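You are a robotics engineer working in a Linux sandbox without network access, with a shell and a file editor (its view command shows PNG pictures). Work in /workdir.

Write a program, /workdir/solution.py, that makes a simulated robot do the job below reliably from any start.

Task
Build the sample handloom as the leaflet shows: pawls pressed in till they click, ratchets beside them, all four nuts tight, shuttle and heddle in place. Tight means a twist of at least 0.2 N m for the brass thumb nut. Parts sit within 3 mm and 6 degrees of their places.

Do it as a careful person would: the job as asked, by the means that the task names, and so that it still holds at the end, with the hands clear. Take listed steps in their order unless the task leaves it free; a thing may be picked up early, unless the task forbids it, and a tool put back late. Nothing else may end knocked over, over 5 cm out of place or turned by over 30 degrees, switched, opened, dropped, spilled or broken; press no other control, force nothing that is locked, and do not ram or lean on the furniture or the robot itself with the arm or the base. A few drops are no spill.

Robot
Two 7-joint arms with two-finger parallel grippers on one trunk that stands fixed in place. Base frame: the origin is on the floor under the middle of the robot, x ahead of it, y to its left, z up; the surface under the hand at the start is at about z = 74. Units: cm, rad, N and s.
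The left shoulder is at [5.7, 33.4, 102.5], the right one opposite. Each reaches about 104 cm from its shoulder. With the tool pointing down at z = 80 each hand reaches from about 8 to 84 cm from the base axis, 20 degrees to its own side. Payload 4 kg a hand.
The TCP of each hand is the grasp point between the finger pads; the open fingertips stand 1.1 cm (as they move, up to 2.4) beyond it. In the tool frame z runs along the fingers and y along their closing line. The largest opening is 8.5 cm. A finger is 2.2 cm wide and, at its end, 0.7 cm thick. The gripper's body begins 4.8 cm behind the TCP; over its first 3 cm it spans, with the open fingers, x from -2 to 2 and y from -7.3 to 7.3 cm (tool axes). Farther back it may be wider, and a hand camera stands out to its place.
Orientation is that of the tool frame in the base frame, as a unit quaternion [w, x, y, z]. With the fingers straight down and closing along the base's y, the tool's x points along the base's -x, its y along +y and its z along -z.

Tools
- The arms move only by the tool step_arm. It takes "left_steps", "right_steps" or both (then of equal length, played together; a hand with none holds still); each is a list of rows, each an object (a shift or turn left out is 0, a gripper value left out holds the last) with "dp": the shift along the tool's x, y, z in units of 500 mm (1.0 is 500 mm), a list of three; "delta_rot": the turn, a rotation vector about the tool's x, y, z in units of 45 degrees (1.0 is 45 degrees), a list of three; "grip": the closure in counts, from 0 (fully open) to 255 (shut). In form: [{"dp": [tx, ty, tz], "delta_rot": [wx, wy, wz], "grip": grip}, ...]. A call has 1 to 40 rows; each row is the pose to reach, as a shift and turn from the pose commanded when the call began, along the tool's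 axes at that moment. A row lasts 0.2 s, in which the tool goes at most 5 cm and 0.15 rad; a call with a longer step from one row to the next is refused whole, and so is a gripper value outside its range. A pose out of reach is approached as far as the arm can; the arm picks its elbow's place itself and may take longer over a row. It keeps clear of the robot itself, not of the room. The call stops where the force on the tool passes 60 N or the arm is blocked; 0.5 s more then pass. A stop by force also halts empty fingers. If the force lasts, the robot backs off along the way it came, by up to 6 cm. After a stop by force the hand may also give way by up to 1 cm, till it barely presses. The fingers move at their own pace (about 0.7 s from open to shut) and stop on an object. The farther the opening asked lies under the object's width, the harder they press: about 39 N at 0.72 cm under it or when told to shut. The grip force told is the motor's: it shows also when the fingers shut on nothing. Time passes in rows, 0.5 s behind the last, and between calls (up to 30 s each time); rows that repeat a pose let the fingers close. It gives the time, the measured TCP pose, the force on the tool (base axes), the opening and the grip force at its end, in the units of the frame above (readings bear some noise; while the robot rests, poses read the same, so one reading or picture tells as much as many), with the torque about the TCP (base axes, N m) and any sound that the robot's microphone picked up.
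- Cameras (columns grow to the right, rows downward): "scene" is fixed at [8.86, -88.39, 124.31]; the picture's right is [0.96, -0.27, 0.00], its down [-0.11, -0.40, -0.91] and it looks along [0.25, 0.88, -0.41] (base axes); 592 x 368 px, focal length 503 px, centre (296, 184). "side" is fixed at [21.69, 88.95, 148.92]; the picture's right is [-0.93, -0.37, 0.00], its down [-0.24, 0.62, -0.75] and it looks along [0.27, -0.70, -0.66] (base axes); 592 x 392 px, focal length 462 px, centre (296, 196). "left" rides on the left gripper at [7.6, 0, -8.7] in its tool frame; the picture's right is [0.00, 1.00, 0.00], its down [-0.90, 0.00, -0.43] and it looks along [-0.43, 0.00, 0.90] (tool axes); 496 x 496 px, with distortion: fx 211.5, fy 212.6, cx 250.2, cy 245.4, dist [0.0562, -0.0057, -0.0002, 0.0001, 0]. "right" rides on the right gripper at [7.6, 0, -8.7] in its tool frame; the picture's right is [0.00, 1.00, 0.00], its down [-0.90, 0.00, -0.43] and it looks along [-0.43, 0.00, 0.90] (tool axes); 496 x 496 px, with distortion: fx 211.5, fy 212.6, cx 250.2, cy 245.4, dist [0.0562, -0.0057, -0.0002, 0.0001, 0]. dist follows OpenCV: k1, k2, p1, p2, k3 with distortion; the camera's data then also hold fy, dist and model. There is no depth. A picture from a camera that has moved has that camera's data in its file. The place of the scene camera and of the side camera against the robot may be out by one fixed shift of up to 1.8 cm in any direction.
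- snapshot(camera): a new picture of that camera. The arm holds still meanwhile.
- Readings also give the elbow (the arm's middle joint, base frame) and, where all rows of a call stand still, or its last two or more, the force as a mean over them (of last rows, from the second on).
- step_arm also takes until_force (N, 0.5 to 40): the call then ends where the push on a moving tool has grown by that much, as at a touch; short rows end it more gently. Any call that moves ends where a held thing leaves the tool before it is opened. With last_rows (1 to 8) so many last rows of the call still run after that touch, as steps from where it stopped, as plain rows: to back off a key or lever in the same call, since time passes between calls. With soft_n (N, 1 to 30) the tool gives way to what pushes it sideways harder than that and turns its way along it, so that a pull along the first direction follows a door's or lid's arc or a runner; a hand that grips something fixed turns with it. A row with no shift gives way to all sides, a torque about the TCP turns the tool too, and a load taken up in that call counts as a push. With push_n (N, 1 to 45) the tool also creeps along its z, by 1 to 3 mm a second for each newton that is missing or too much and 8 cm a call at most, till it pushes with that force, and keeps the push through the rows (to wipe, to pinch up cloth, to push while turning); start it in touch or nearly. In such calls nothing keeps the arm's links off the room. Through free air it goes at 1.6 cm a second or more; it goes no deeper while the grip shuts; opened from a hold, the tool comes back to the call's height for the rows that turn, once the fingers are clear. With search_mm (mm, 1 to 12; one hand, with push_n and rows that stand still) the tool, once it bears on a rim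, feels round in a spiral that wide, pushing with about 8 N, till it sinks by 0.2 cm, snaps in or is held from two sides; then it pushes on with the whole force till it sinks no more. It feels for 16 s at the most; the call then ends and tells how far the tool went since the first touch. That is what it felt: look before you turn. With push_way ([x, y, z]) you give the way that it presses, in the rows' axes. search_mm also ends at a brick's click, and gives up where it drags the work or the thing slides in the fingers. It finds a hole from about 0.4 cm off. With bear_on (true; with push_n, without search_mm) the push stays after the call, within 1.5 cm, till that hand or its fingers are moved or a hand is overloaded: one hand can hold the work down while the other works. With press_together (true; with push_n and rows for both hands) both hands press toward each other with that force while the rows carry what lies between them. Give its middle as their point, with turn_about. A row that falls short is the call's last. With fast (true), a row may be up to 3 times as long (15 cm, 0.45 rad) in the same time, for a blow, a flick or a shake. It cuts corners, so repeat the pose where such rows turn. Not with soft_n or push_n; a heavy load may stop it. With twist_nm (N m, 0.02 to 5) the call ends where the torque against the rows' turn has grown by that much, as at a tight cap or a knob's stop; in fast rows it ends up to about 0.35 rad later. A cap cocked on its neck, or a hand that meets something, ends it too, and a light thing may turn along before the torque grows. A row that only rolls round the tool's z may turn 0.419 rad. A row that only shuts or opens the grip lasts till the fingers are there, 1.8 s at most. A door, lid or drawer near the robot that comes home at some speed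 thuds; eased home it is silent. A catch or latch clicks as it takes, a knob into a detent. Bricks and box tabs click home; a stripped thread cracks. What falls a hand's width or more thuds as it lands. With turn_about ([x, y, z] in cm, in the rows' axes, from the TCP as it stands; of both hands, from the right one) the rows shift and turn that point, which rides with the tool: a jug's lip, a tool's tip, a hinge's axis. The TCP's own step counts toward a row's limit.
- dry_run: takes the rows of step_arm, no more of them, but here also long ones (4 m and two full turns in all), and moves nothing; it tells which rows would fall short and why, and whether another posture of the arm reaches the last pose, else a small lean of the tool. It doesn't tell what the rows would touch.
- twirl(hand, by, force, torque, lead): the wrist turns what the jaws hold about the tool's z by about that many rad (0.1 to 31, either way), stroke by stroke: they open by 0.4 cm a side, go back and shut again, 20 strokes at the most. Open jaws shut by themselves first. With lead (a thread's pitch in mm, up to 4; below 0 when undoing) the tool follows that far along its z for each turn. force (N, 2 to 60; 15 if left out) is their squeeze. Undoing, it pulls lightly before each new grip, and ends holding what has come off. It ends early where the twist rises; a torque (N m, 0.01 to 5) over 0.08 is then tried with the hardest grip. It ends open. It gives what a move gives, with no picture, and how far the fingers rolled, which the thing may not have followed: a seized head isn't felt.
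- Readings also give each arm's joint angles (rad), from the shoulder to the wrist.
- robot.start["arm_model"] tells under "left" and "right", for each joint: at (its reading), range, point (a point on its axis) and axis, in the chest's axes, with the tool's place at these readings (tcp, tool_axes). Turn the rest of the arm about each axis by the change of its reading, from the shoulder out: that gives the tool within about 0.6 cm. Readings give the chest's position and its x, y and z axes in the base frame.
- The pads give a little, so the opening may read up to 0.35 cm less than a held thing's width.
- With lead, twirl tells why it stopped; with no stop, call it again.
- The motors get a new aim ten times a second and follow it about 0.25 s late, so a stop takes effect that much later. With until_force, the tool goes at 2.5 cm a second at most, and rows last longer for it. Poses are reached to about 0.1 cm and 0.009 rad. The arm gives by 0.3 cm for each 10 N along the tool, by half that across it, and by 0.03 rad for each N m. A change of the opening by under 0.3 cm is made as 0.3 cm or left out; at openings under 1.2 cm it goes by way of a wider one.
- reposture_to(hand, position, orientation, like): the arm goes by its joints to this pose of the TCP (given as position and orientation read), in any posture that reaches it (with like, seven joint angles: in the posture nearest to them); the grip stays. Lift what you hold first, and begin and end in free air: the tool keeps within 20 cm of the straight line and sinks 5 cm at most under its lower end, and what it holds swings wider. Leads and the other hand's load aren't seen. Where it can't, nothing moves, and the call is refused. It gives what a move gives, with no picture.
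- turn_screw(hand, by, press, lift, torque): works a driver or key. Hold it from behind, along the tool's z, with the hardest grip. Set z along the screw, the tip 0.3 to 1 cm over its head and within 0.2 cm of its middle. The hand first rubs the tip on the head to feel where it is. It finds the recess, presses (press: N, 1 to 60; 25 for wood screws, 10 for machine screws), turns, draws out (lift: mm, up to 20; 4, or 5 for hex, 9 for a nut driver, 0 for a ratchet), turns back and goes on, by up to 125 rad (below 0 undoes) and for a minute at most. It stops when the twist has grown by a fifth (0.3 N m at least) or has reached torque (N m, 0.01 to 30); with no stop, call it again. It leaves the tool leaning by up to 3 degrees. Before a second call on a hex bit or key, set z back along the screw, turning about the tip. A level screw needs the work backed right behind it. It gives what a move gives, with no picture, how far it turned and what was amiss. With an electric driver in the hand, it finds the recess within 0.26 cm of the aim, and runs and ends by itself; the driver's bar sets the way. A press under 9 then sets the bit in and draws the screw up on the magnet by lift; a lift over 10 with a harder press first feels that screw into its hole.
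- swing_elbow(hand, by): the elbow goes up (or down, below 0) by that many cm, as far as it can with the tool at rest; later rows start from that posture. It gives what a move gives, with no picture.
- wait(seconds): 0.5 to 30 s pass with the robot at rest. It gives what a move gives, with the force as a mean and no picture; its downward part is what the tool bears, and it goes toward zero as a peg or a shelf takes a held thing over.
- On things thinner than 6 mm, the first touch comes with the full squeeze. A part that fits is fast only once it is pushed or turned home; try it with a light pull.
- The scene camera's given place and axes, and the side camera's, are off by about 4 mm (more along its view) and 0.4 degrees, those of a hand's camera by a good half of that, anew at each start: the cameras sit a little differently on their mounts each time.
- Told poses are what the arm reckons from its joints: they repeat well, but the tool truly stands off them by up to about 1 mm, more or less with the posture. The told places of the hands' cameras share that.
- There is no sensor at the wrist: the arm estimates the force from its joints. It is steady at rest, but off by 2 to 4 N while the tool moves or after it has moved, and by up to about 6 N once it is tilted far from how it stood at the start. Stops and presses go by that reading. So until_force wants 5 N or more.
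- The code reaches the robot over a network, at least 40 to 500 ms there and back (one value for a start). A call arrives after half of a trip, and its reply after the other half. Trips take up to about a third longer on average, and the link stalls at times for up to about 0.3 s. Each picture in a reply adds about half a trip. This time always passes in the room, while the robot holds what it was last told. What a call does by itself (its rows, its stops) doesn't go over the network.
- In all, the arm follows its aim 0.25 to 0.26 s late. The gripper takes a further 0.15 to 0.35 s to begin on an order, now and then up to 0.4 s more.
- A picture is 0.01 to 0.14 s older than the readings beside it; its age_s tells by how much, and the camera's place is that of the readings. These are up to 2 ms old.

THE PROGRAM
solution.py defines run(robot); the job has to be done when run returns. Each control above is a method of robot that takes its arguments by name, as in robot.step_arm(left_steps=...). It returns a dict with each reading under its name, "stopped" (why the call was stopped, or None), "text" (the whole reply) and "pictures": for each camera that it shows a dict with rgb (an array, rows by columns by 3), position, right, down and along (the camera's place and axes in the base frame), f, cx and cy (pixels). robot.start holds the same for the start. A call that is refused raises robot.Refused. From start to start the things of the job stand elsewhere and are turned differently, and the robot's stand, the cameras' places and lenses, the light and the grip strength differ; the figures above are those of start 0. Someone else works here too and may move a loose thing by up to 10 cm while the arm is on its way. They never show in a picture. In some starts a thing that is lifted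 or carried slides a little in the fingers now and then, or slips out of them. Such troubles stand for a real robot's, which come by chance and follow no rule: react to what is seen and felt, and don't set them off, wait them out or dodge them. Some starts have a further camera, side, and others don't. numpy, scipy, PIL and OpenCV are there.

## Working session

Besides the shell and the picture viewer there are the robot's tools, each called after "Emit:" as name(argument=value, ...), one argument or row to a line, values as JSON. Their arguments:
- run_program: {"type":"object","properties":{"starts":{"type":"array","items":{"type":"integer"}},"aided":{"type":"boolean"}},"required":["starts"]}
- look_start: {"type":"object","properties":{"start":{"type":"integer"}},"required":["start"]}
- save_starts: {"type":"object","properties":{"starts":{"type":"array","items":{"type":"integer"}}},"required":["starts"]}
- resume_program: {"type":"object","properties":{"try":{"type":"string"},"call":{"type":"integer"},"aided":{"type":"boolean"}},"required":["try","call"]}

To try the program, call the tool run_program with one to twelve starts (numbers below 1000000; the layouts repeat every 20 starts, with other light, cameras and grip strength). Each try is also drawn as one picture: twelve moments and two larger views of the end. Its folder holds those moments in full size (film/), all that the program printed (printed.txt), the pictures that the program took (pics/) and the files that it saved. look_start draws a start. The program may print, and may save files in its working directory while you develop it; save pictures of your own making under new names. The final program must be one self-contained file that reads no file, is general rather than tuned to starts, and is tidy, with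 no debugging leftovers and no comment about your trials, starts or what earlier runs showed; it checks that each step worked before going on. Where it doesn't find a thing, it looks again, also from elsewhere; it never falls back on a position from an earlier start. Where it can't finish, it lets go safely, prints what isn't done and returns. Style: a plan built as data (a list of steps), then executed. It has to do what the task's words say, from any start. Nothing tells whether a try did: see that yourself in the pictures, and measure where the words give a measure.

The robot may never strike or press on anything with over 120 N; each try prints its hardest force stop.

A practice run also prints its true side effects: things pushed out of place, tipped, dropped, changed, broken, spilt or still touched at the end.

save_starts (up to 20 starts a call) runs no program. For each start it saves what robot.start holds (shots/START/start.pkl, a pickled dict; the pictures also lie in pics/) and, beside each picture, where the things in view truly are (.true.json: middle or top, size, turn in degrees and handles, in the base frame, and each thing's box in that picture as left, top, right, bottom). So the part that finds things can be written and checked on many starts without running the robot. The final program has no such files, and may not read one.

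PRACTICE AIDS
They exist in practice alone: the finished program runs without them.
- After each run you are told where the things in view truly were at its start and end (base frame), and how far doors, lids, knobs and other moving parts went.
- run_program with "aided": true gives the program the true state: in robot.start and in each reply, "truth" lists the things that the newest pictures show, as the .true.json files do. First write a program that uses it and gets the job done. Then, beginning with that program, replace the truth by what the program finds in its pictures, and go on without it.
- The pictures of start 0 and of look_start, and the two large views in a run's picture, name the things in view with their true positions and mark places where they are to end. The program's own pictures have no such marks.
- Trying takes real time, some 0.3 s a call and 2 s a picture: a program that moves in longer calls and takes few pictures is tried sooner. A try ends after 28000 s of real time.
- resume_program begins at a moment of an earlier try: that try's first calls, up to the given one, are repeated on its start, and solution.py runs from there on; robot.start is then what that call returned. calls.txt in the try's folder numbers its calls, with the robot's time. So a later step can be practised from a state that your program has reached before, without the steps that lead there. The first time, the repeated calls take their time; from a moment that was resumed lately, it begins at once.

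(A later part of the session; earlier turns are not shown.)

```bash
cd /workdir; cat src/f_find.py src/g_bench.py
```

```text
# ---------------------------------------------------------------- finding things

# Each material against the tray's felt: mean and spread of log green, log red/green and log blue/green.
MATERIALS = {
    "felt": [((0, 0, 0), (0.3, 0.07, 0.05)), ((-0.7, -0.08, -0.03), (0.3, 0.1, 0.07))],
    "pale wood": [((1.1, -0.27, -0.46), (0.25, 0.05, 0.06)), ((0.6, -0.2, -0.52), (0.35, 0.06, 0.09))],
    "dark wood": [((0.35, -0.22, -0.27), (0.3, 0.09, 0.08)), ((-0.25, -0.12, -0.38), (0.4, 0.1, 0.11))],
    "red wood": [((0.5, 0.1, -0.7), (0.3, 0.08, 0.16)), ((-0.25, 0.12, -0.72), (0.35, 0.1, 0.17))],
    "brass": [((0.6, -0.22, -0.88), (0.45, 0.1, 0.14)), ((1.5, -0.45, -0.6), (0.25, 0.1, 0.2))],
    "cream": [((1.2, -0.39, -0.26), (0.25, 0.04, 0.04))],
    "green": [((0.7, -1.1, -0.25), (0.35, 0.12, 0.06))],
    "orange": [((0.25, 0.42, -0.9), (0.25, 0.1, 0.16))],
    "red": [((-0.3, 0.7, -0.38), (0.35, 0.16, 0.12))],
    "grey": [((-0.3, -0.45, -0.1), (0.6, 0.1, 0.08)), ((1.3, -0.48, -0.12), (0.4, 0.07, 0.07))],
}


def material_map(view, materials):
    """How likely each pixel is to show one of the materials, which come with weights."""
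    r, g, b = np.moveaxis(view.smooth, 2, 0)
    if view.likelihoods is None:
        felt = view.smooth[(b > 0.85 * g) & (r > 1.5 * g) & (r < 2.6 * g) & (g > 20)]
        felt = np.median(np.r_[felt, np.tile((90, 48, 51), (200, 1))], axis=0)
        red, green, blue = np.moveaxis(np.log((view.smooth + 8) / np.float32(felt + 8)), 2, 0)
        odds = {}
        for name, modes in MATERIALS.items():
            odds[name] = 0
            for mean, spread in modes:
                off = [(tone - m) / s for tone, m, s in zip((green, red - green, blue - green), mean, spread)]
                off[1] = np.where(r > 246, np.maximum(off[1], 0), off[1])
                odds[name] += (1 + sum(o * o for o in off) / 5) ** -4 / float(np.prod(spread) * len(modes))
        total = sum(odds.values())
        view.likelihoods = {name: np.float16(odd / total) for name, odd in odds.items()}
    return sum(weight * np.float32(view.likelihoods[name]) for name, weight in materials.items())


def placed(poses, points):
    return points @ poses[:, :3, :3].transpose(0, 2, 1) + poses[:, None, :3, 3]


class Hull:
    """The places in a region that have a kind's colours in all pictures that show them."""

    def __init__(self, kind, views, region, solids):
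        self.step = 0.4 if kind.small else 0.55
        self.low, high = np.array(region, float)
        axes = [np.arange(a, b, self.step, dtype=np.float32) for a, b in zip(self.low, high)]
        self.filled = np.zeros([len(axis) + 2 for axis in axes], np.float32)
        points = np.stack(np.meshgrid(*axes, indexing="ij"), -1).reshape(-1, 3)
        maps = [material_map(view, kind.materials) for view in views]
        votes = [np.float32((image > 0.3) - 1.5 * (view.likelihoods["felt"] > 0.9)) for view, image in zip(views, maps)]
        kept, values = [], []
        for batch in np.array_split(points, len(points) // 20000 + 1):
            batch = batch[sum(view.sample(view.project(batch), vote) for view, vote in zip(views, votes)) > 1.2]
            total, seen = np.zeros((2, len(batch)))
            for view, image in zip(views, maps):
                shows = view.shows(batch, solids)
                total += shows * np.log(0.12 + view.sample(view.project(batch), image))
                seen += shows
            value = np.clip(np.exp(total / np.maximum(seen, 1)) - 0.12, 0, 1) * seen ** 2 / (seen ** 2 + 1)
            kept.append(batch[value > 0.08])
            values.append(value[value > 0.08])
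        self.points = np.concatenate(kept)
        self.filled.flat[self.cells(self.points)] = np.concatenate(values)

    def cells(self, points):
        index = ((points - self.low) / self.step + 1.5).astype(int)
        return np.ravel_multi_index(np.moveaxis(index, -1, 0), self.filled.shape, mode="clip")

    def at(self, points):
        return self.filled.ravel()[self.cells(points)]

    def score(self, kind, poses):
        """How well the kind fills the hull in each pose, lying low, and leaves none of it at its sides."""
        inside = placed(poses, kind.inside)
        beside = np.abs(poses[:, 2, :3] @ kind.outward.T) < 0.7
        left_over = (self.at(placed(poses, kind.around)) * beside).sum(1) / beside.sum(1)
        raised = np.clip(inside[..., 2].min(1) - TABLE_Z - BOARD_THICK - 0.3, 0, 1.5)
        return self.at(inside).mean(1) - 0.8 * left_over - 0.1 * kind.small * raised

    def best_pose(self, kind, rest, chance, near=None):
        """The best score and level pose, from random tries that are improved round by round."""
        weights = np.float64(self.at(self.points)) ** 3
        if near is not None:
            weights *= np.exp(-(norm(self.points - near, axis=1) / 2) ** 2)
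        count, size = 1000 if near is not None else 3000, kind.shape.size
        poses = np.tile(rest, (count, 1, 1))
        poses[:, :3, :3] = Rotation.from_euler("z", chance.uniform(0, 7, (count, 1))).as_matrix() @ rest[:3, :3]
        poses[:, :3, 3] = (chance.choice(self.points, count, p=weights / weights.sum())
                           - np.einsum("nij,nj->ni", poses[:, :3, :3], chance.choice(kind.inside, count)))
        for keep, spread in zip((50, 30, 20, 10, 6, 3, 2), np.geomspace(0.3 * size + 0.3, 0.2, 7)):
            scores = self.score(kind, poses).reshape(count, -1)
            best = np.argsort(-scores.max(1))[:keep]
            poses = np.repeat(poses.reshape(count, -1, 4, 4)[best, scores.argmax(1)[best]], 400 // keep, axis=0)
            steps = chance.normal(0, spread, (len(poses), 4)) * chance.random((len(poses), 4)) ** 2
            steps[::400 // keep], count = 0, keep
            poses[:, :3, :3] = Rotation.from_euler("z", 1.5 * steps[:, 3:] / size).as_matrix() @ poses[:, :3, :3]
            poses[:, :3, 3] += steps[:, :3]
        scores = self.score(kind, poses)
        return scores.max(), poses[scores.argmax()]

    def erase(self, kind, pose):
        """Empties the hull round a part and for a little way over it."""
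        solids = kind.shape.solids.moved(pose)
        inside = np.min([solids.distance(self.points - lift * Z) for lift in (0, 1, 2)], axis=0) < 0.6
        self.filled.flat[self.cells(self.points[inside])] = 0
        self.points = self.points[~inside]


def clearest(views, shape, T, solids, count=5):
    """The pictures that show most of a shape."""
    skin = apply(T, shape.skin[::len(shape.skin) // 40 + 1])
    merits = np.array([view.shows(skin, solids).mean() / norm(view.eye - T[:3, 3]) for view in views])
    return [views[i] for i in np.argsort(-merits)[:count] if merits[i] >= 0.4 * merits.max()]


def levelled(kind, T):
    """The nearest pose in which the kind lies as it would on a level top, and how far off that is."""
    up = T[:3, :3] @ kind.ups[np.argmax(kind.ups @ T[2, :3])]
    return nudged(T, np.r_[unit(np.cross(up, Z)) * np.radians(tilt_of(up)), 0, 0, 0]), tilt_of(up)


def settle(kind, views, guesses, solids, filling=lambda T: 0):
    """The best fit from several guesses, their look-alike turns, and jolts of the best so far while it is poor."""
    fits, floors = [], solids.floors()

    def attempt(guess, hold=leeway(10 if kind.small else 0.5, 1), reaches=(6, 4, 3, 2)):
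        fit = fit_pose(views, kind.shape, guess, solids, hold, reaches)
        sunk = max(0, -0.3 - floors.distance(apply(fit.pose, kind.shape.skin[::7])).min())
        fit.merit = fit.support + 0.4 * filling(fit.pose) + 0.02 * (tilt_of(fit.pose[:3, 2]) < 30) - 0.5 * sunk
        fits.append(fit)
        return fit

    def best():
        return max(fits, key=lambda fit: fit.merit)

    for guess in guesses:
        attempt(guess, leeway((2, 2, 15), 1))
    jolts = [shift(0.7 * s * axis) for axis in (X, Y, Z) for s in SIDES]
    jolts += [turn(axis, 28 * s) for axis in (X, Y, Z) for s in SIDES if kind.small]
    for _ in range(5):
        before = best()
        for change in kind.flips + kind.shape.slides():
            attempt(before.pose @ change)
        if best().merit > before.merit + 0.04:
            continue
        if best().support > 0.68:
            break
        middle = best().pose
        for jolt in jolts:
            attempt(middle @ jolt)
        if best().merit < before.merit + 0.025:
            break
    level, off = levelled(kind, best().pose)
    if off < (18 if kind is NUTS else 12):
        fit = attempt(level, leeway((0.1, 0.1, 15), 1), (4, 3, 2, 2))
        nothing_to_lean_on = solids.room(apply(fit.pose, kind.shape.skin) + 0.5 * Z) > 0.3
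        fit.merit += 0.2 if kind is NUTS and nothing_to_lean_on else 0.03
    return best()


def hunt(wanted, views, region, solids):
    """Finds parts of one colour in a region, given as its lowest and highest corner. Wanted lists their kinds."""
    hull, chance = Hull(wanted[0], views, region, solids), np.random.default_rng(len(views))
    wanted, found = list(wanted), []
    for _ in range(len(wanted) + 4):
        if not wanted or len(hull.points) < 20:
            break
        kinds = list(dict.fromkeys(wanted))
        score, pose, kind = max(((*hull.best_pose(kind, kind.rests[0], chance), kind) for kind in kinds), key=lambda o: o[0])
        if score < 0.03:
            break
        near = solids.near(pose[:3, 3], 30)
        clear, options = clearest(views, kind.shape, pose, near), []
        for other in [kind] + [other for other in kinds if other is not kind]:
            rated = [hull.best_pose(other, rest, chance, pose[:3, 3]) for rest in other.rests] if other.small else [(score, pose)]
            guesses = [T for value, T in rated if value > max(value for value, _ in rated) - 0.3]
            guesses += [shift(0, 0, TABLE_Z + 0.5 - apply(T, other.shape.skin)[:, 2].min()) @ T for T in guesses]
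            options.append((other, settle(other, clear, guesses, near, lambda T: hull.score(other, T[None])[0])))
            if DEBUG: fit = options[-1][1]; print('    ', other.name, ypr(pose), '%.2f ->' % score, ypr(fit.pose), '%.2f %.2f' % (fit.merit, fit.support), fit.count)  #dbg
            if options[-1][1].support > 0.6:
                break
        other, fit = max(options, key=lambda option: option[1].merit)
        if fit.support > 0.42 and fit.merit > fit.support + 0.04:
            kind, pose = other, fit.pose
            wanted.remove(kind)
            found.append((kind, fit))
            solids = solids + kind.shape.solids.moved(pose)
        hull.erase(kind, pose)
    return found
DEBUG=False  #dbg


# ---------------------------------------------------------------- the bench and moving over it

OVER_LOOSE_PARTS = TABLE_Z + 13


@dataclass(eq=False)
class Part:
    kind: Kind
    pose: np.ndarray
    handled: bool = False
    troubles: int = 0

    def solids(self):
        return self.kind.shape.solids.moved(self.pose)


@dataclass(eq=False)
class Held(Part):
    """A part in the fingers, with its pose in the tool's frame and the pose that it was taken from."""
    width: float = 0.0
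    origin: np.ndarray = None


class Bench:
    """What is known to stand on the table, and the two hands that work over it, one at a time."""

    def __init__(self, robot):
        self.hands = [Hand(robot, "left"), Hand(robot, "right")]
        self.tray = self.base = self.held = None
        self.loose, self.built = [], []
        self.working = list(self.hands)
        self.trying, self.failed = None, []

    @property
    def hand(self):
        return self.working[0]

    def nearest_hand(self, point):
        """The hand to send to a point: the one that holds something, or else the nearer."""
        return self.hand if self.held else min(self.hands, key=lambda hand: norm(hand.arm.shoulder - point))

    def fixtures(self):
        if self.tray is None:
            return box((15, 150), 120, (TABLE_Z - 10, TABLE_Z + 12))
        return (TABLE + BOARD + HOLDERS + LEAFLET + RAGS).moved(self.tray)

    def loom(self):
        """The base with all that is built on it, as one shape."""
        return Shape.joined([(BASE, np.eye(4))] + [(part.kind.shape, part.pose) for part in self.built])

    def solids(self, *left_out, with_loom=True):
        out = self.fixtures() + union(part.solids() for part in self.loose if part not in left_out)
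        if with_loom and self.base is not None:
            out += (BASE.solids + union(part.solids() for part in self.built if part not in left_out)).moved(self.base)
        return out

    def load(self):
        """The solids of what the working hand holds."""
        return self.held.solids().moved(self.hand.pose) if self.held else Solids()

    def skin(self, opening):
        """Points on a hand and what it holds, and the extra room that each wants."""
        points, extra = hand_skin(round(min(opening, WIDE), 1))
        load = apply(self.held.pose, self.held.kind.shape.skin) if self.held else np.zeros((0, 3))
        return np.r_[points, load], np.r_[extra, np.zeros(len(load))]

    def still_held(self):
        if self.held and self.hand.opening < self.held.width - 0.5:
            raise Slipped(f"a {self.held.kind.name} slipped out of the {self.hand.name} hand")

    def call_on(self, hand):
        """Sends the other hand to its resting place."""
        for other in self.hands:
            if other is not hand and other in self.working:
                self.rest(other)
        self.working = [hand]

    def rest(self, hand):
        self.travel(hand, shift(14, 69 * hand.side, 103) @ turn(Z, 90 * hand.side) @ DOWN)

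    def route(self, hand, goal, opening):
        """The lowest clear way to the goal that the joints can follow, in three legs: up, across and down."""
        joints = hand.arm.posture(goal, 0.05)
        if joints is None:
            raise Trouble(f"the {hand.name} hand cannot reach that far")
        solids, (points, extra) = self.solids(), self.skin(max(opening, hand.opening))
        lowest = min(goal[2, 3], hand.pose[2, 3])
        if not self.held and norm((goal - hand.pose)[:2, 3]) > 6:
            lowest = max(lowest, OVER_LOOSE_PARTS)

        def room(T):
            return solids.room(apply(T, points), extra)

        for wanted, draw_in in itertools.product((1.5, 0.5), (0, 4, 9)):
            tries = 0
            for z in np.arange(lowest, 114, 2.0):
                start, end = (self.over(hand, T, z, draw_in) for T in (hand.pose, goal))
                across = hand.crossing(start, end, joints)
                if any(room(T) < wanted for T in across[::-1] + [start]):
                    continue
                legs = between(hand.pose, start, 2), across, between(end, goal, 2.5)
                path = sum(legs, [])
                if draw_in and any(room(T) < max(0, min(wanted, room(goal), room(hand.pose)) - 0.1) for T in path):
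                    continue
                if hand.arm.track(path, hand.joints)[1] > min(0.03, hand.arm.margin(hand.joints) - 0.01):
                    return legs, joints
                tries += 1
                if tries == 3:
                    break
        return None, joints

    @staticmethod
    def over(hand, T, z, draw_in):
        """A pose raised to at least z, and drawn in towards the middle of the arm's reach."""
        out = apply(T, WRIST_POINT)[:2] - hand.arm.shoulder[:2]
        return shift(*(unit(out) * draw_in * np.sign(45 - norm(out))), 0) @ at_height(T, max(z, T[2, 3]))

    def travel(self, hand, goal, opening=None):
        """Takes the tool to the goal, clear of all that is known."""
        for _ in range(3):
            legs, joints = self.route(hand, goal, opening or hand.opening)
            for leg in legs or ():
                if leg is not legs[1] and len(leg) == 1 and gap(hand.pose, leg[0])[0] < 0.15:
                    continue
                stopped = hand.play(leg, opening if leg is legs[1] else None)
                self.still_held()
                if "force" in (stopped or ""):
                    raise Trouble(f"the {hand.name} arm met something on its way")
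                if stopped:
                    break
            if legs and not stopped and gap(hand.pose, goal)[1] < 2:
                return
            self.unwind(hand, goal, joints)
        raise Trouble(f"the {hand.name} arm finds no way")

    def unwind(self, hand, goal, joints):
        """Goes by the joints, high over the bench, where no straight way suits the wrist."""
        DBG('  unwind', hand.name, ypr(hand.pose), ypr(goal))  #dbg
        start, end = (self.over(hand, T, 102, 10) for T in (hand.pose, goal))
        hand.move(self.over(hand, hand.pose, 92, 1))
        hand.move(start)
        like = hand.arm.solve(end, joints)
        hand.reposture(end, like if hand.arm.margin(like) > 0.1 else joints)
        self.still_held()

    def lookout(self, hand, target, distance, apart_from=(), near=None, sight=None, slant=15, broadside=np.zeros(3)):
        """A tool pose whose camera has a clear sight of the target, from another side than the given views.

        Broadside is the line of a long thing, which is best seen from across it.
        """
        solids = self.solids()
        near = hand.pose if near is None else near
        now = hand.arm.posture(near, 0)
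        points, extra = self.skin(hand.opening)
        aim = CAMERA[:3, :3] @ unit(np.array([0, -0.12, 1]))
        options = []
        for yaw, pitch, roll, farther in itertools.product(range(0, 360, 30), (-35, -18, 0, 18), (-24, 0, 24), (0, 5, 11)):
            T = turn(Z, yaw) @ turn(Y, -pitch) @ turn(X, roll) @ DOWN
            ray = T[:3, :3] @ aim
            T[:3, 3] = target - (distance + farther) * ray - T[:3, :3] @ CAMERA[:3, 3]
            spread = min([np.degrees(norm(ray - unit(target - view.eye))) for view in apart_from] + [34])
            cost = gap(near, T)[1] / 60 + abs(tilt_of(-ray) - slant) / 15 + farther / 6 + (34 - spread) / 6
            options.append((cost + 4 * (abs(ray @ broadside) + abs(T[:3, 0] @ broadside)), T))
        best = None
        around = target + np.array([(1, 1, 0.7), (1, -1, 0.7), (-1, 1, 0.7), (-1, -1, 0.7)])
        for cost, T in sorted(options, key=lambda option: option[0]):
            if best is not None and cost > best[0]:
                break
            joints = hand.arm.posture(T, 0.05)
            if hand.arm.margin(joints) < 0.25 or solids.room(apply(T, points), extra) < 1.5:
                continue
            cost += 4 * (sight or solids).hides(around, apply(T, CAMERA[:3, 3])).mean()
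            cost += 0 if now is None else abs(joints - now).max() / 3
            if best is None or cost < best[0]:
                best = cost, T
        if best is None:
            raise Trouble(f"the {hand.name} hand cannot get a sight of that place")
        return best[1]

    def look_at(self, hand, target, distance, **options):
        self.call_on(hand)
        self.travel(hand, self.lookout(hand, np.asarray(target, float), distance, **options))
        view = hand.look()
        view.blockers += self.load()
        return view
```

```bash
cd /workdir; cat src/h_plan.py src/i_look.py
```

```text
# ---------------------------------------------------------------- choosing grasps

STANDOFF = 4.0
LET_GO = 0.8
NEVER = 1e3


@dataclass(eq=False)
class Grasp:
    """The tool's pose in a held part's frame, and the poses from which closing the fingers leads to it."""
    hold: Hold
    tool: np.ndarray
    approaches: np.ndarray
    cost: float


@functools.lru_cache(None)
def grasps_of(kind):
    """All grasps of a kind in which only the pads meet it."""
    out = []
    for hold in kind.holds:
        points, extra = hand_skin(round(hold.width + LET_GO, 1))
        pivot = shift(0, 0, finger_tip(hold.width) - 0.7)
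        for side, around, (rank, bite) in itertools.product(SIDES, turns(hold.axis, 15), enumerate(hold.bites)):
            way = around[:3, :3] @ np.roll(hold.axis, 1)
            tool = frame(hold.point + way * (bite - finger_tip(hold.width)), side * hold.axis, way)
            if kind.shape.solids.room(apply(tool, points), extra) > 0.15:
                askew = [tool @ pivot @ turn(X, 10 * s) @ inv(pivot) for s in SIDES if kind is not BASES]
                askew = [T for T in askew if kind.shape.solids.room(apply(T, points), extra) > 0.08]
                out.append(Grasp(hold, tool, np.array([tool] + askew), hold.cost + 0.4 * rank))
    return out


@dataclass
class Move:
    """One hand's carrying of a part from its start to its end pose."""
    cost: float
    hand: Hand = None
    grasp: Grasp = None
    start: np.ndarray = None
    approach: np.ndarray = None
    opening: float = 0.0
    end: np.ndarray = None


def leaning(tools, easy, most):
    """The cost of each tool pose's lean from straight down."""
    lean = np.degrees(np.arccos(np.clip(-tools[:, 2, 2], -1, 1)))
    return np.where(lean < most, (lean / easy) ** 1.5, NEVER)


def turning(tools, T):
    """The turn from T to each tool pose, in half turns."""
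    return np.arccos(np.clip((np.einsum("nij,ij->n", tools[:, :3, :3], T[:3, :3]) - 1) / 2, -1, 1)) / np.pi


class Planner:
    """Finds the easiest move of one part among the things that stand round it."""

    def __init__(self, bench, part, *ignored):
        self.bench, self.part, self.solids = bench, part, bench.solids(part, *ignored)
        self.known = {}

    def strain(self, hand, T, rise):
        """The cost for an arm of holding the tool here, and of coming down to it."""
        joints = hand.arm.posture(T, 0.08)
        if joints is None or hand.arm.posture(shift(0, 0, rise + 0.5) @ T, 0.08) is None:
            return NEVER
        failed = sum(who is hand and gap(T, before)[0] < 2 and gap(T, before)[1] < 20 for who, before in self.bench.failed)
        return 3 * max(0, 0.7 - joints[3]) + 2 * max(0, 0.4 - hand.arm.margin(joints)) + 1.5 * failed

    def crowding(self, T, opening):
        """The cost of how near the open hand comes to other things, here and on its way in."""
        points, extra = hand_skin(round(opening, 1))
        room = self.solids.room(apply(T, points[::7]), extra[::7], 0.5)
        for back in (0, 2, STANDOFF):
            if room < 0.06:
                break
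            room = min(room, self.solids.room(apply(T @ shift(0, 0, -back), points), extra, 0.5))
        return NEVER if room < 0.06 else 8 * max(0, 0.33 - room)

    def stance(self, hand, T, openings, rise):
        """The cost of a tool pose with the best of the openings, and that opening."""
        if not hand.arm.spans(T):
            return NEVER, None
        key = np.round(T + 1e-4, 2).tobytes(), openings, rise
            self.known[key] = min((self.crowding(T, opening) + 0.3 * rank, opening) for rank, opening in enumerate(openings))
        cost, opening = self.known[key]
        if cost < NEVER and (hand, key) not in self.known:
            self.known[hand, key] = cost + self.strain(hand, T, rise)
        return self.known.get((hand, key), NEVER), opening

    def easiest(self, hand, tools, costs, openings, rise, limit):
        """Which of the tool poses is cheapest, given what each costs at the least."""
        best = limit, None, None
        for i in np.argsort(costs):
            if costs[i] >= best[0] - 0.05:
                break
            cost, opening = self.stance(hand, tools[i], openings, rise)
            if costs[i] + cost < best[0]:
                best = costs[i] + cost, i, opening
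        return best

    def best_move(self, ends=None, end_costs=0, entry=0, easy=30, most=56, limit=25):
        """The cheapest move to one of the end poses, where the tool may lean easily and at most by so many degrees.

        Without end poses, the cheapest way just to take the part.
        """
        kind, best = self.part.kind, Move(limit)
        if ends is not None and not len(ends):
            return best
        starts, options = self.part.pose @ np.array(kind.twins), []
        for grasp in grasps_of(kind):
            picks = (starts[None] @ grasp.approaches[:, None]).reshape(-1, 4, 4)
            first = leaning(picks, 30, 62) + 1.5 * (np.arange(len(picks)) >= len(starts))
            second = np.zeros(1) if ends is None else leaning(ends @ grasp.tool, easy, most) + end_costs
            options.append((grasp.cost + first.min() + second.min(), grasp, picks, first, second))
        for least, grasp, picks, first, second in sorted(options, key=lambda option: option[0]):
            if least >= best.cost - 0.05:
                break
            width = grasp.hold.width
            for hand in self.bench.hands:
                spent = grasp.cost + 0.4 * (hand not in self.bench.working)
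                cost, i, opening = self.easiest(hand, picks, first + 0.3 * turning(picks, hand.pose),
                                                (width + 1.4, width + 0.8), STANDOFF, best.cost - spent - second.min())
                if i is None:
                    continue
                way, twin = divmod(i, len(starts))
                move = Move(spent + cost, hand, grasp, starts[twin], grasp.approaches[way], opening)
                if ends is not None:
                    puts = ends @ grasp.tool
                    cost, j, _ = self.easiest(hand, puts, second + 0.8 * turning(puts, picks[i]),
                                              (width + LET_GO,), entry + 1.5, best.cost - move.cost)
                    if j is None:
                        continue
                    move.cost, move.end = move.cost + cost, ends[j]
                best = move
        return best

    def can_take(self):
        return self.best_move().hand is not None

    def to_seat(self, seat, limit=25):
        kind = self.part.kind
        if kind is NUTS and tilt_of(self.part.pose[:3, 2]) > 2:
            return Move(NEVER)
        return self.best_move(seat @ np.array(kind.twins), 0, kind.entry, 15, 2 if kind is NUTS else 56, limit)

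    def resting_places(self, bound_for, rests, keep_off=0):
        """Free poses on the felt that the hands at the part and at its goal can both reach, with their costs."""
        kind, tray, here = self.part.kind, self.bench.tray, self.part.pose[:3, 3]
        spots = apply(tray, [(x, y, -BASE_THICK) for x in np.arange(-18, 12, 1.5) for y in np.arange(-42, 40, 2.0)])
        things = self.solids.floors(False)
        free = things.distance(spots + 0.5 * Z)
        costs = np.maximum(0, 5 - free) / 5 + np.maximum(0, 12 - things.distance(spots + 7 * Z)) / 8
        costs += (norm(spots - here, axis=1) + norm(spots - bound_for, axis=1)) / 120
        costs += 2 * (norm(spots - self.bench.base[:3, 3], axis=1) < 12)
        for point, weight in ((here, 0.05), (bound_for, 0.3)):
            shoulder = min((hand.arm.shoulder for hand in self.bench.hands), key=lambda at: norm(at - point))
            costs += weight * np.maximum(0, np.abs(norm((spots - shoulder)[:, :2], axis=1) - 48) - 17)
        for _, before in self.bench.failed:
            costs += 1.5 * (norm((spots - before[:3, 3])[:, :2], axis=1) < 4)
        ends, end_costs, taken = [], [], []
        for i in np.argsort(costs):
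            if free[i] < 2 or norm(spots[i] - here) < keep_off or any(norm(spots[i] - other) < 6 for other in taken):
                continue
            count = len(ends)
            for around, (rest, cost) in itertools.product(turns(Z, 30), rests):
                T = tray @ around @ rest
                T[:3, 3] = spots[i] - Z * (kind.shape.skin @ T[2, :3]).min()
                skin = apply(T, kind.shape.skin)
                if things.room(skin) > 1 and BOARD.moved(tray).distance(skin * (1, 1, 0) + Z * (TABLE_Z + 0.4)).max() < -0.39:
                    ends.append(T)
                    end_costs.append(costs[i] + cost)
            if len(ends) > count:
                taken.append(spots[i])
            if len(taken) == 9:
                break
        return np.array(ends), np.array(end_costs) - min(end_costs, default=0)

    def to_felt(self, seat):
        """A move that sets the part down the right way up, or else so that a next move can do that."""
        kind, tilt = self.part.kind, tilt_of(self.part.pose[:3, 2])
        rests = [(np.eye(4), 0)]
        if kind is NUTS:
            rests += [(turn(Y, angle), abs(angle) / 15) for angle in (-30, -15, 15, 30)]
        elif tilt > 125:
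            rests += [(rest, 2) for rest in kind.rests[1:5]]
        elif tilt > 55 and not self.part.handled:
            rests += [(levelled(kind, shift(-self.part.pose[:3, 3]) @ self.part.pose)[0], 5)]
        ends, costs = self.resting_places(seat[:3, 3], rests)
        best = Move(NEVER)
        for tried in range(60):
            move = self.best_move(ends, costs, 1)
            if move.hand is None or move.cost >= best.cost or tried > 5 and best.hand is not None:
                break
            then = Planner(self.bench, Part(kind, kind.tidied(levelled(kind, move.end)[0])), self.part)
            onward = then.to_seat(seat, 14)
            if onward.hand is None and tilt_of(then.part.pose[:3, 2]) > 55:
                onward = then.best_move(*then.resting_places(seat[:3, 3], rests[:1]), 1)
                onward.cost += 5
            if onward.hand is not None:
                move.cost += onward.cost
                best = min(best, move, key=lambda option: option.cost)
            costs = costs + [NEVER * np.allclose(end, move.end) for end in ends]
        return best

    def out_of_the_way(self):
        return self.best_move(*self.resting_places(self.part.pose[:3, 3], [(np.eye(4), 0)], 9), 1)


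# ---------------------------------------------------------------- keeping track of things

# Where to look for the base, as tool positions; then where each hand looks over the tray, and for what.
OVERVIEWS = (((42, -12), (58, -12), (54, 6), (42, 10)), ((34, -26), (50, -28), (62, -2), (34, 0)))
SWEEPS = {"right": ((-15, -12), (-10, -28), (-12, -43), (2, -43), (14, -43), (8, -26)),
          "left": ((-17, 19), (-17, 36), (-4, 42), (-3, 20), (12, 22), (16, 40), (4, 34))}
GROUPS = {"right": ([CLOTH_BEAMS], [WARP_BEAMS], [SHUTTLES], [PAWLS] * 2, [NUTS] * 4),
          "left": ([HEDDLES], [CHEEKS] * 2, [BEARINGS] * 4 + [POSTS] * 2)}
SURE = 0.55


class Finder(Bench):
    """Finds the base and the parts with the hands' cameras."""

    def find_base(self):
        hand, views = self.hands[1], []
        self.call_on(hand)
        for spots in OVERVIEWS:
            for x, y in spots:
                self.travel(hand, shift(x, y, 101) @ turn(Z, -20) @ DOWN, WIDE)
                views.append(hand.look())
            for _, fit in hunt([BASES], views, ((20, -45, TABLE_Z + BOARD_THICK), (90, 40, BASE_Z + 0.1)), Solids()):
                if fit.support > SURE:
                    self.base = at_height(levelled(BASES, fit.pose)[0], BASE_Z)
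                    self.tray = self.base.copy()
                    return
        raise Trouble("the base is not to be seen")

    def calibrate(self, hand, first):
        """Measures the hand's camera against the base, and brings the hand's reckoning into line with it."""
        views, middle = [], self.base[:3, 3]
        for attempt in range(2):
            for yaw in (0, 60, 120, 170):
                near = at_height(shift(middle), 95) @ turn(Z, hand.side * (yaw + 30 * attempt)) @ DOWN
                views.append(self.look_at(hand, middle, 30, apart_from=views, near=near, slant=22))
            seen = fit_mount(views, BASE, self.base, Solids(), 0.05)
            DBG('calibrated', hand.name, ypr(seen), ypr(hand.mount), rate_pose(views, BASE, seen).support)  #dbg
            if rate_pose(views, BASE, seen).support > SURE:
                if first:
                    self.base = at_height(levelled(BASES, seen)[0], BASE_Z)
                    self.tray = self.base.copy()
                hand.correct(self.base[:3, 3] - seen[:3, 3], views)
                return views
            views, hand.mount[:] = [], np.eye(4)
        raise Trouble(f"the {hand.name} camera does not show the base clearly")

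    def region(self, kind, middle, half):
        """The lowest and highest corner of the space round a point in which a part may lie."""
        corners = apply(self.tray, [(x, y, 0) for x in (-23, 28) for y in (-58, 56)])
        low, high = np.maximum(corners.min(0), middle - half), np.minimum(corners.max(0), middle + half)
        on_loom = bool(self.built) and norm((middle - self.base[:3, 3])[:2]) < 25
        return (*low[:2], TABLE_Z), (*high[:2], TABLE_Z + (11.5 if on_loom or kind is HEDDLES else 8))

    def sweep(self, hand, slant, offset=0):
        spots = apply(self.tray, [(x + offset, y, -1) for x, y in SWEEPS[hand.name]])
        return [self.look_at(hand, spot, 28, slant=slant) for spot in spots]

    def collect(self, wanted, views, middle, half):
        """Adds the parts found to the loose ones, and strikes them off the wanted kinds."""
        for kind, fit in hunt(wanted, views, self.region(wanted[0], middle, half), self.solids()):
            self.loose.append(Part(kind, kind.tidied(fit.pose)))
            wanted.remove(kind)
            DBG('found', kind.name, ypr(self.loose[-1].pose), fit.support)  #dbg

    def search_tray(self, groups):
        """Looks over the whole tray from new sides till the groups of parts are all found."""
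        for slant, offset in ((22, -3), (12, 4)):
            if any(groups):
                views = [view for hand in self.hands for view in self.sweep(hand, slant, offset)]
                views += [self.look_at(self.hand, apply(self.base, (x, 0, 0)), 28) for x in (-14, 2)]
                for wanted in filter(None, groups):
                    self.collect(wanted, views, self.tray[:3, 3], 60)

    def survey(self):
        self.find_base()
        groups = []
        for hand in self.hands[::-1]:
            views = self.calibrate(hand, first=not groups) + self.sweep(hand, 8)
            for wanted in map(list, GROUPS[hand.name]):
                self.collect(wanted, views, apply(self.tray, (0, 30 * hand.side, 0)), np.array((30, 28, 0)))
                groups.append(wanted)
        self.search_tray(groups)

    def survey_again(self):
        """Finds all loose parts afresh. One that does not show is still taken to be where it was."""
        known, kinds = self.loose, [part.kind for part in self.loose]
        views = [view for hand in self.hands for view in self.sweep(hand, 15, 2)]
        self.loose = []
        for group in sum(GROUPS.values(), ()):
            wanted = [kind for kind in kinds if kind in group]
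            if wanted:
                self.collect(wanted, views, self.tray[:3, 3], 60)
            for kind in wanted:
                found = [part.pose for part in self.loose if part.kind is kind]
                self.loose.append(max((part for part in known if part.kind is kind),
                                      key=lambda part: min((gap(part.pose, T)[0] for T in found), default=0)))

    def look_closely(self, hand, kind, T, views, slant, **options):
        """Adds a picture of a part from a new side."""
        views.append(self.look_at(hand, T[:3, 3], 20 if kind.small else 25, apart_from=views, slant=slant,
                                  broadside=T[:3, :3] @ kind.shape.long_axis, **options))

    def examine(self, hand, part, near):
        """Fits a loose part from close by. Returns the pictures, or None if it had to be sought elsewhere."""
        kind, middle, views = part.kind, part.pose[:3, 3].copy(), []
        others = self.solids(part)
        for slant in (25, 22, 30):
            self.look_closely(hand, kind, part.pose, views, slant, near=near, sight=others)
            if len(views) > 1:
                fit = settle(kind, views, [part.pose], others.near(middle, 30))
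                DBG('examined', kind.name, ypr(kind.tidied(fit.pose)), fit.support, len(views))  #dbg
                if fit.support > (SURE if len(views) > 2 else 0.63) and gap(fit.pose, part.pose)[0] < 0.7:
                    part.pose = kind.tidied(fit.pose)
                    return views
        self.loose.remove(part)
        wanted = [kind]
        self.collect(wanted, views, middle, 6 + kind.shape.size)
        if not wanted and gap(self.loose[-1].pose, part.pose)[0] < 2.5:
            part.pose, self.loose[-1] = self.loose[-1].pose, part
            return views
        print(f"A {kind.name} is no longer where it was.")
        self.seek(wanted, hand, middle)
        return None

    def seek(self, wanted, hand, middle):
        """Looks for a missing part round where it was, and then all over the tray."""
        if wanted:
            spots = [middle * (1, 1, 0) + Z * BASE_Z + 7 * T[:3, 0] for T in turns(Z, 90)]
            views = [self.look_at(hand, spot, 29, slant=12) for spot in spots]
            self.collect(wanted, views, middle, 14 + wanted[0].shape.size)
        self.search_tray([wanted])
        if wanted:
            raise Lost(f"a {wanted[0].name} is not to be found")

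    def follow_loom(self, views, in_front=Solids()):
        """Follows the loom, which slides easily on the felt. Returns whether it is still near where it was."""
        loom, others = self.loom(), self.solids(with_loom=False) + in_front
        jolts = [shift(0.8 * T[:3, 0]) for T in turns(Z, 60)] + [turn(Z, 3 * s) for s in SIDES]
        best = Fit(self.base, 0, 0)
        for jolt in SAME + jolts:
            fit = fit_pose(views, loom, self.base @ jolt, others, ON_BASE_LEVEL, (8, 5, 4, 3, 2, 2))
            best = max(best, fit, key=lambda fit: fit.support)
            if best.support > 0.6:
                break
        DBG('  base', ypr(best.pose)[:4], 'by', ypr(inv(self.base) @ best.pose)[[0, 1, 3]], best.support, best.count)  #dbg
        if best.support > 0.45:
            self.base = at_height(levelled(BASES, best.pose)[0], BASE_Z)
        return best.support > 0.45

    def find_loom(self):
        """Fits the loom afresh from farther off."""
        hand, views = self.nearest_hand(self.base[:3, 3]), []
        for count in (3, 6):
            while len(views) < count:
                views.append(self.look_at(hand, self.base[:3, 3], 31, apart_from=views[-2:]))
            if self.follow_loom(views):
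                return
            for _, fit in hunt([BASES], views, self.region(BASES, self.base[:3, 3], 28), self.solids(with_loom=False)):
                self.base = at_height(levelled(BASES, fit.pose)[0], BASE_Z)
            if self.follow_loom(views):
                return
        raise Trouble("the loom is not to be found")

    def lies_in(self, part, seat, play):
        """Whether a part lies in a seat of the loom, by pictures from several sides that are each tied to the loom."""
        hand, kind, views, tied = self.hand, part.kind, [self.hand.look()], []
        for slant in (38, 30, 42, None):
            if self.follow_loom(views[-1:]):
                tied.append(views[-1].moved(inv(self.base)))
            if len(tied) > 1:
                others = self.solids(part).moved(inv(self.base))
                fit = max((fit_pose(tied, kind.shape, seat @ slide, others, leeway(3, 0.2), (5, 4, 3, 2, 2))
                           for slide in SAME + kind.shape.slides()), key=lambda fit: fit.support)
                if part in self.loose:
                    part.pose = kind.tidied(self.base @ fit.pose)
                distance, angle = gap(seat, fit.pose)
                DBG('  confirm', ypr(fit.pose @ inv(seat))[3:], fit.pose[:3, 3] - seat[:3, 3], fit.support, fit.count)  #dbg
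                if fit.support > 0.47 and distance < play and (angle < 3.7 or kind is NUTS):
                    return True
            if slant:
                self.look_closely(hand, kind, self.base @ seat, views, slant, sight=self.solids(part))
        return False
```

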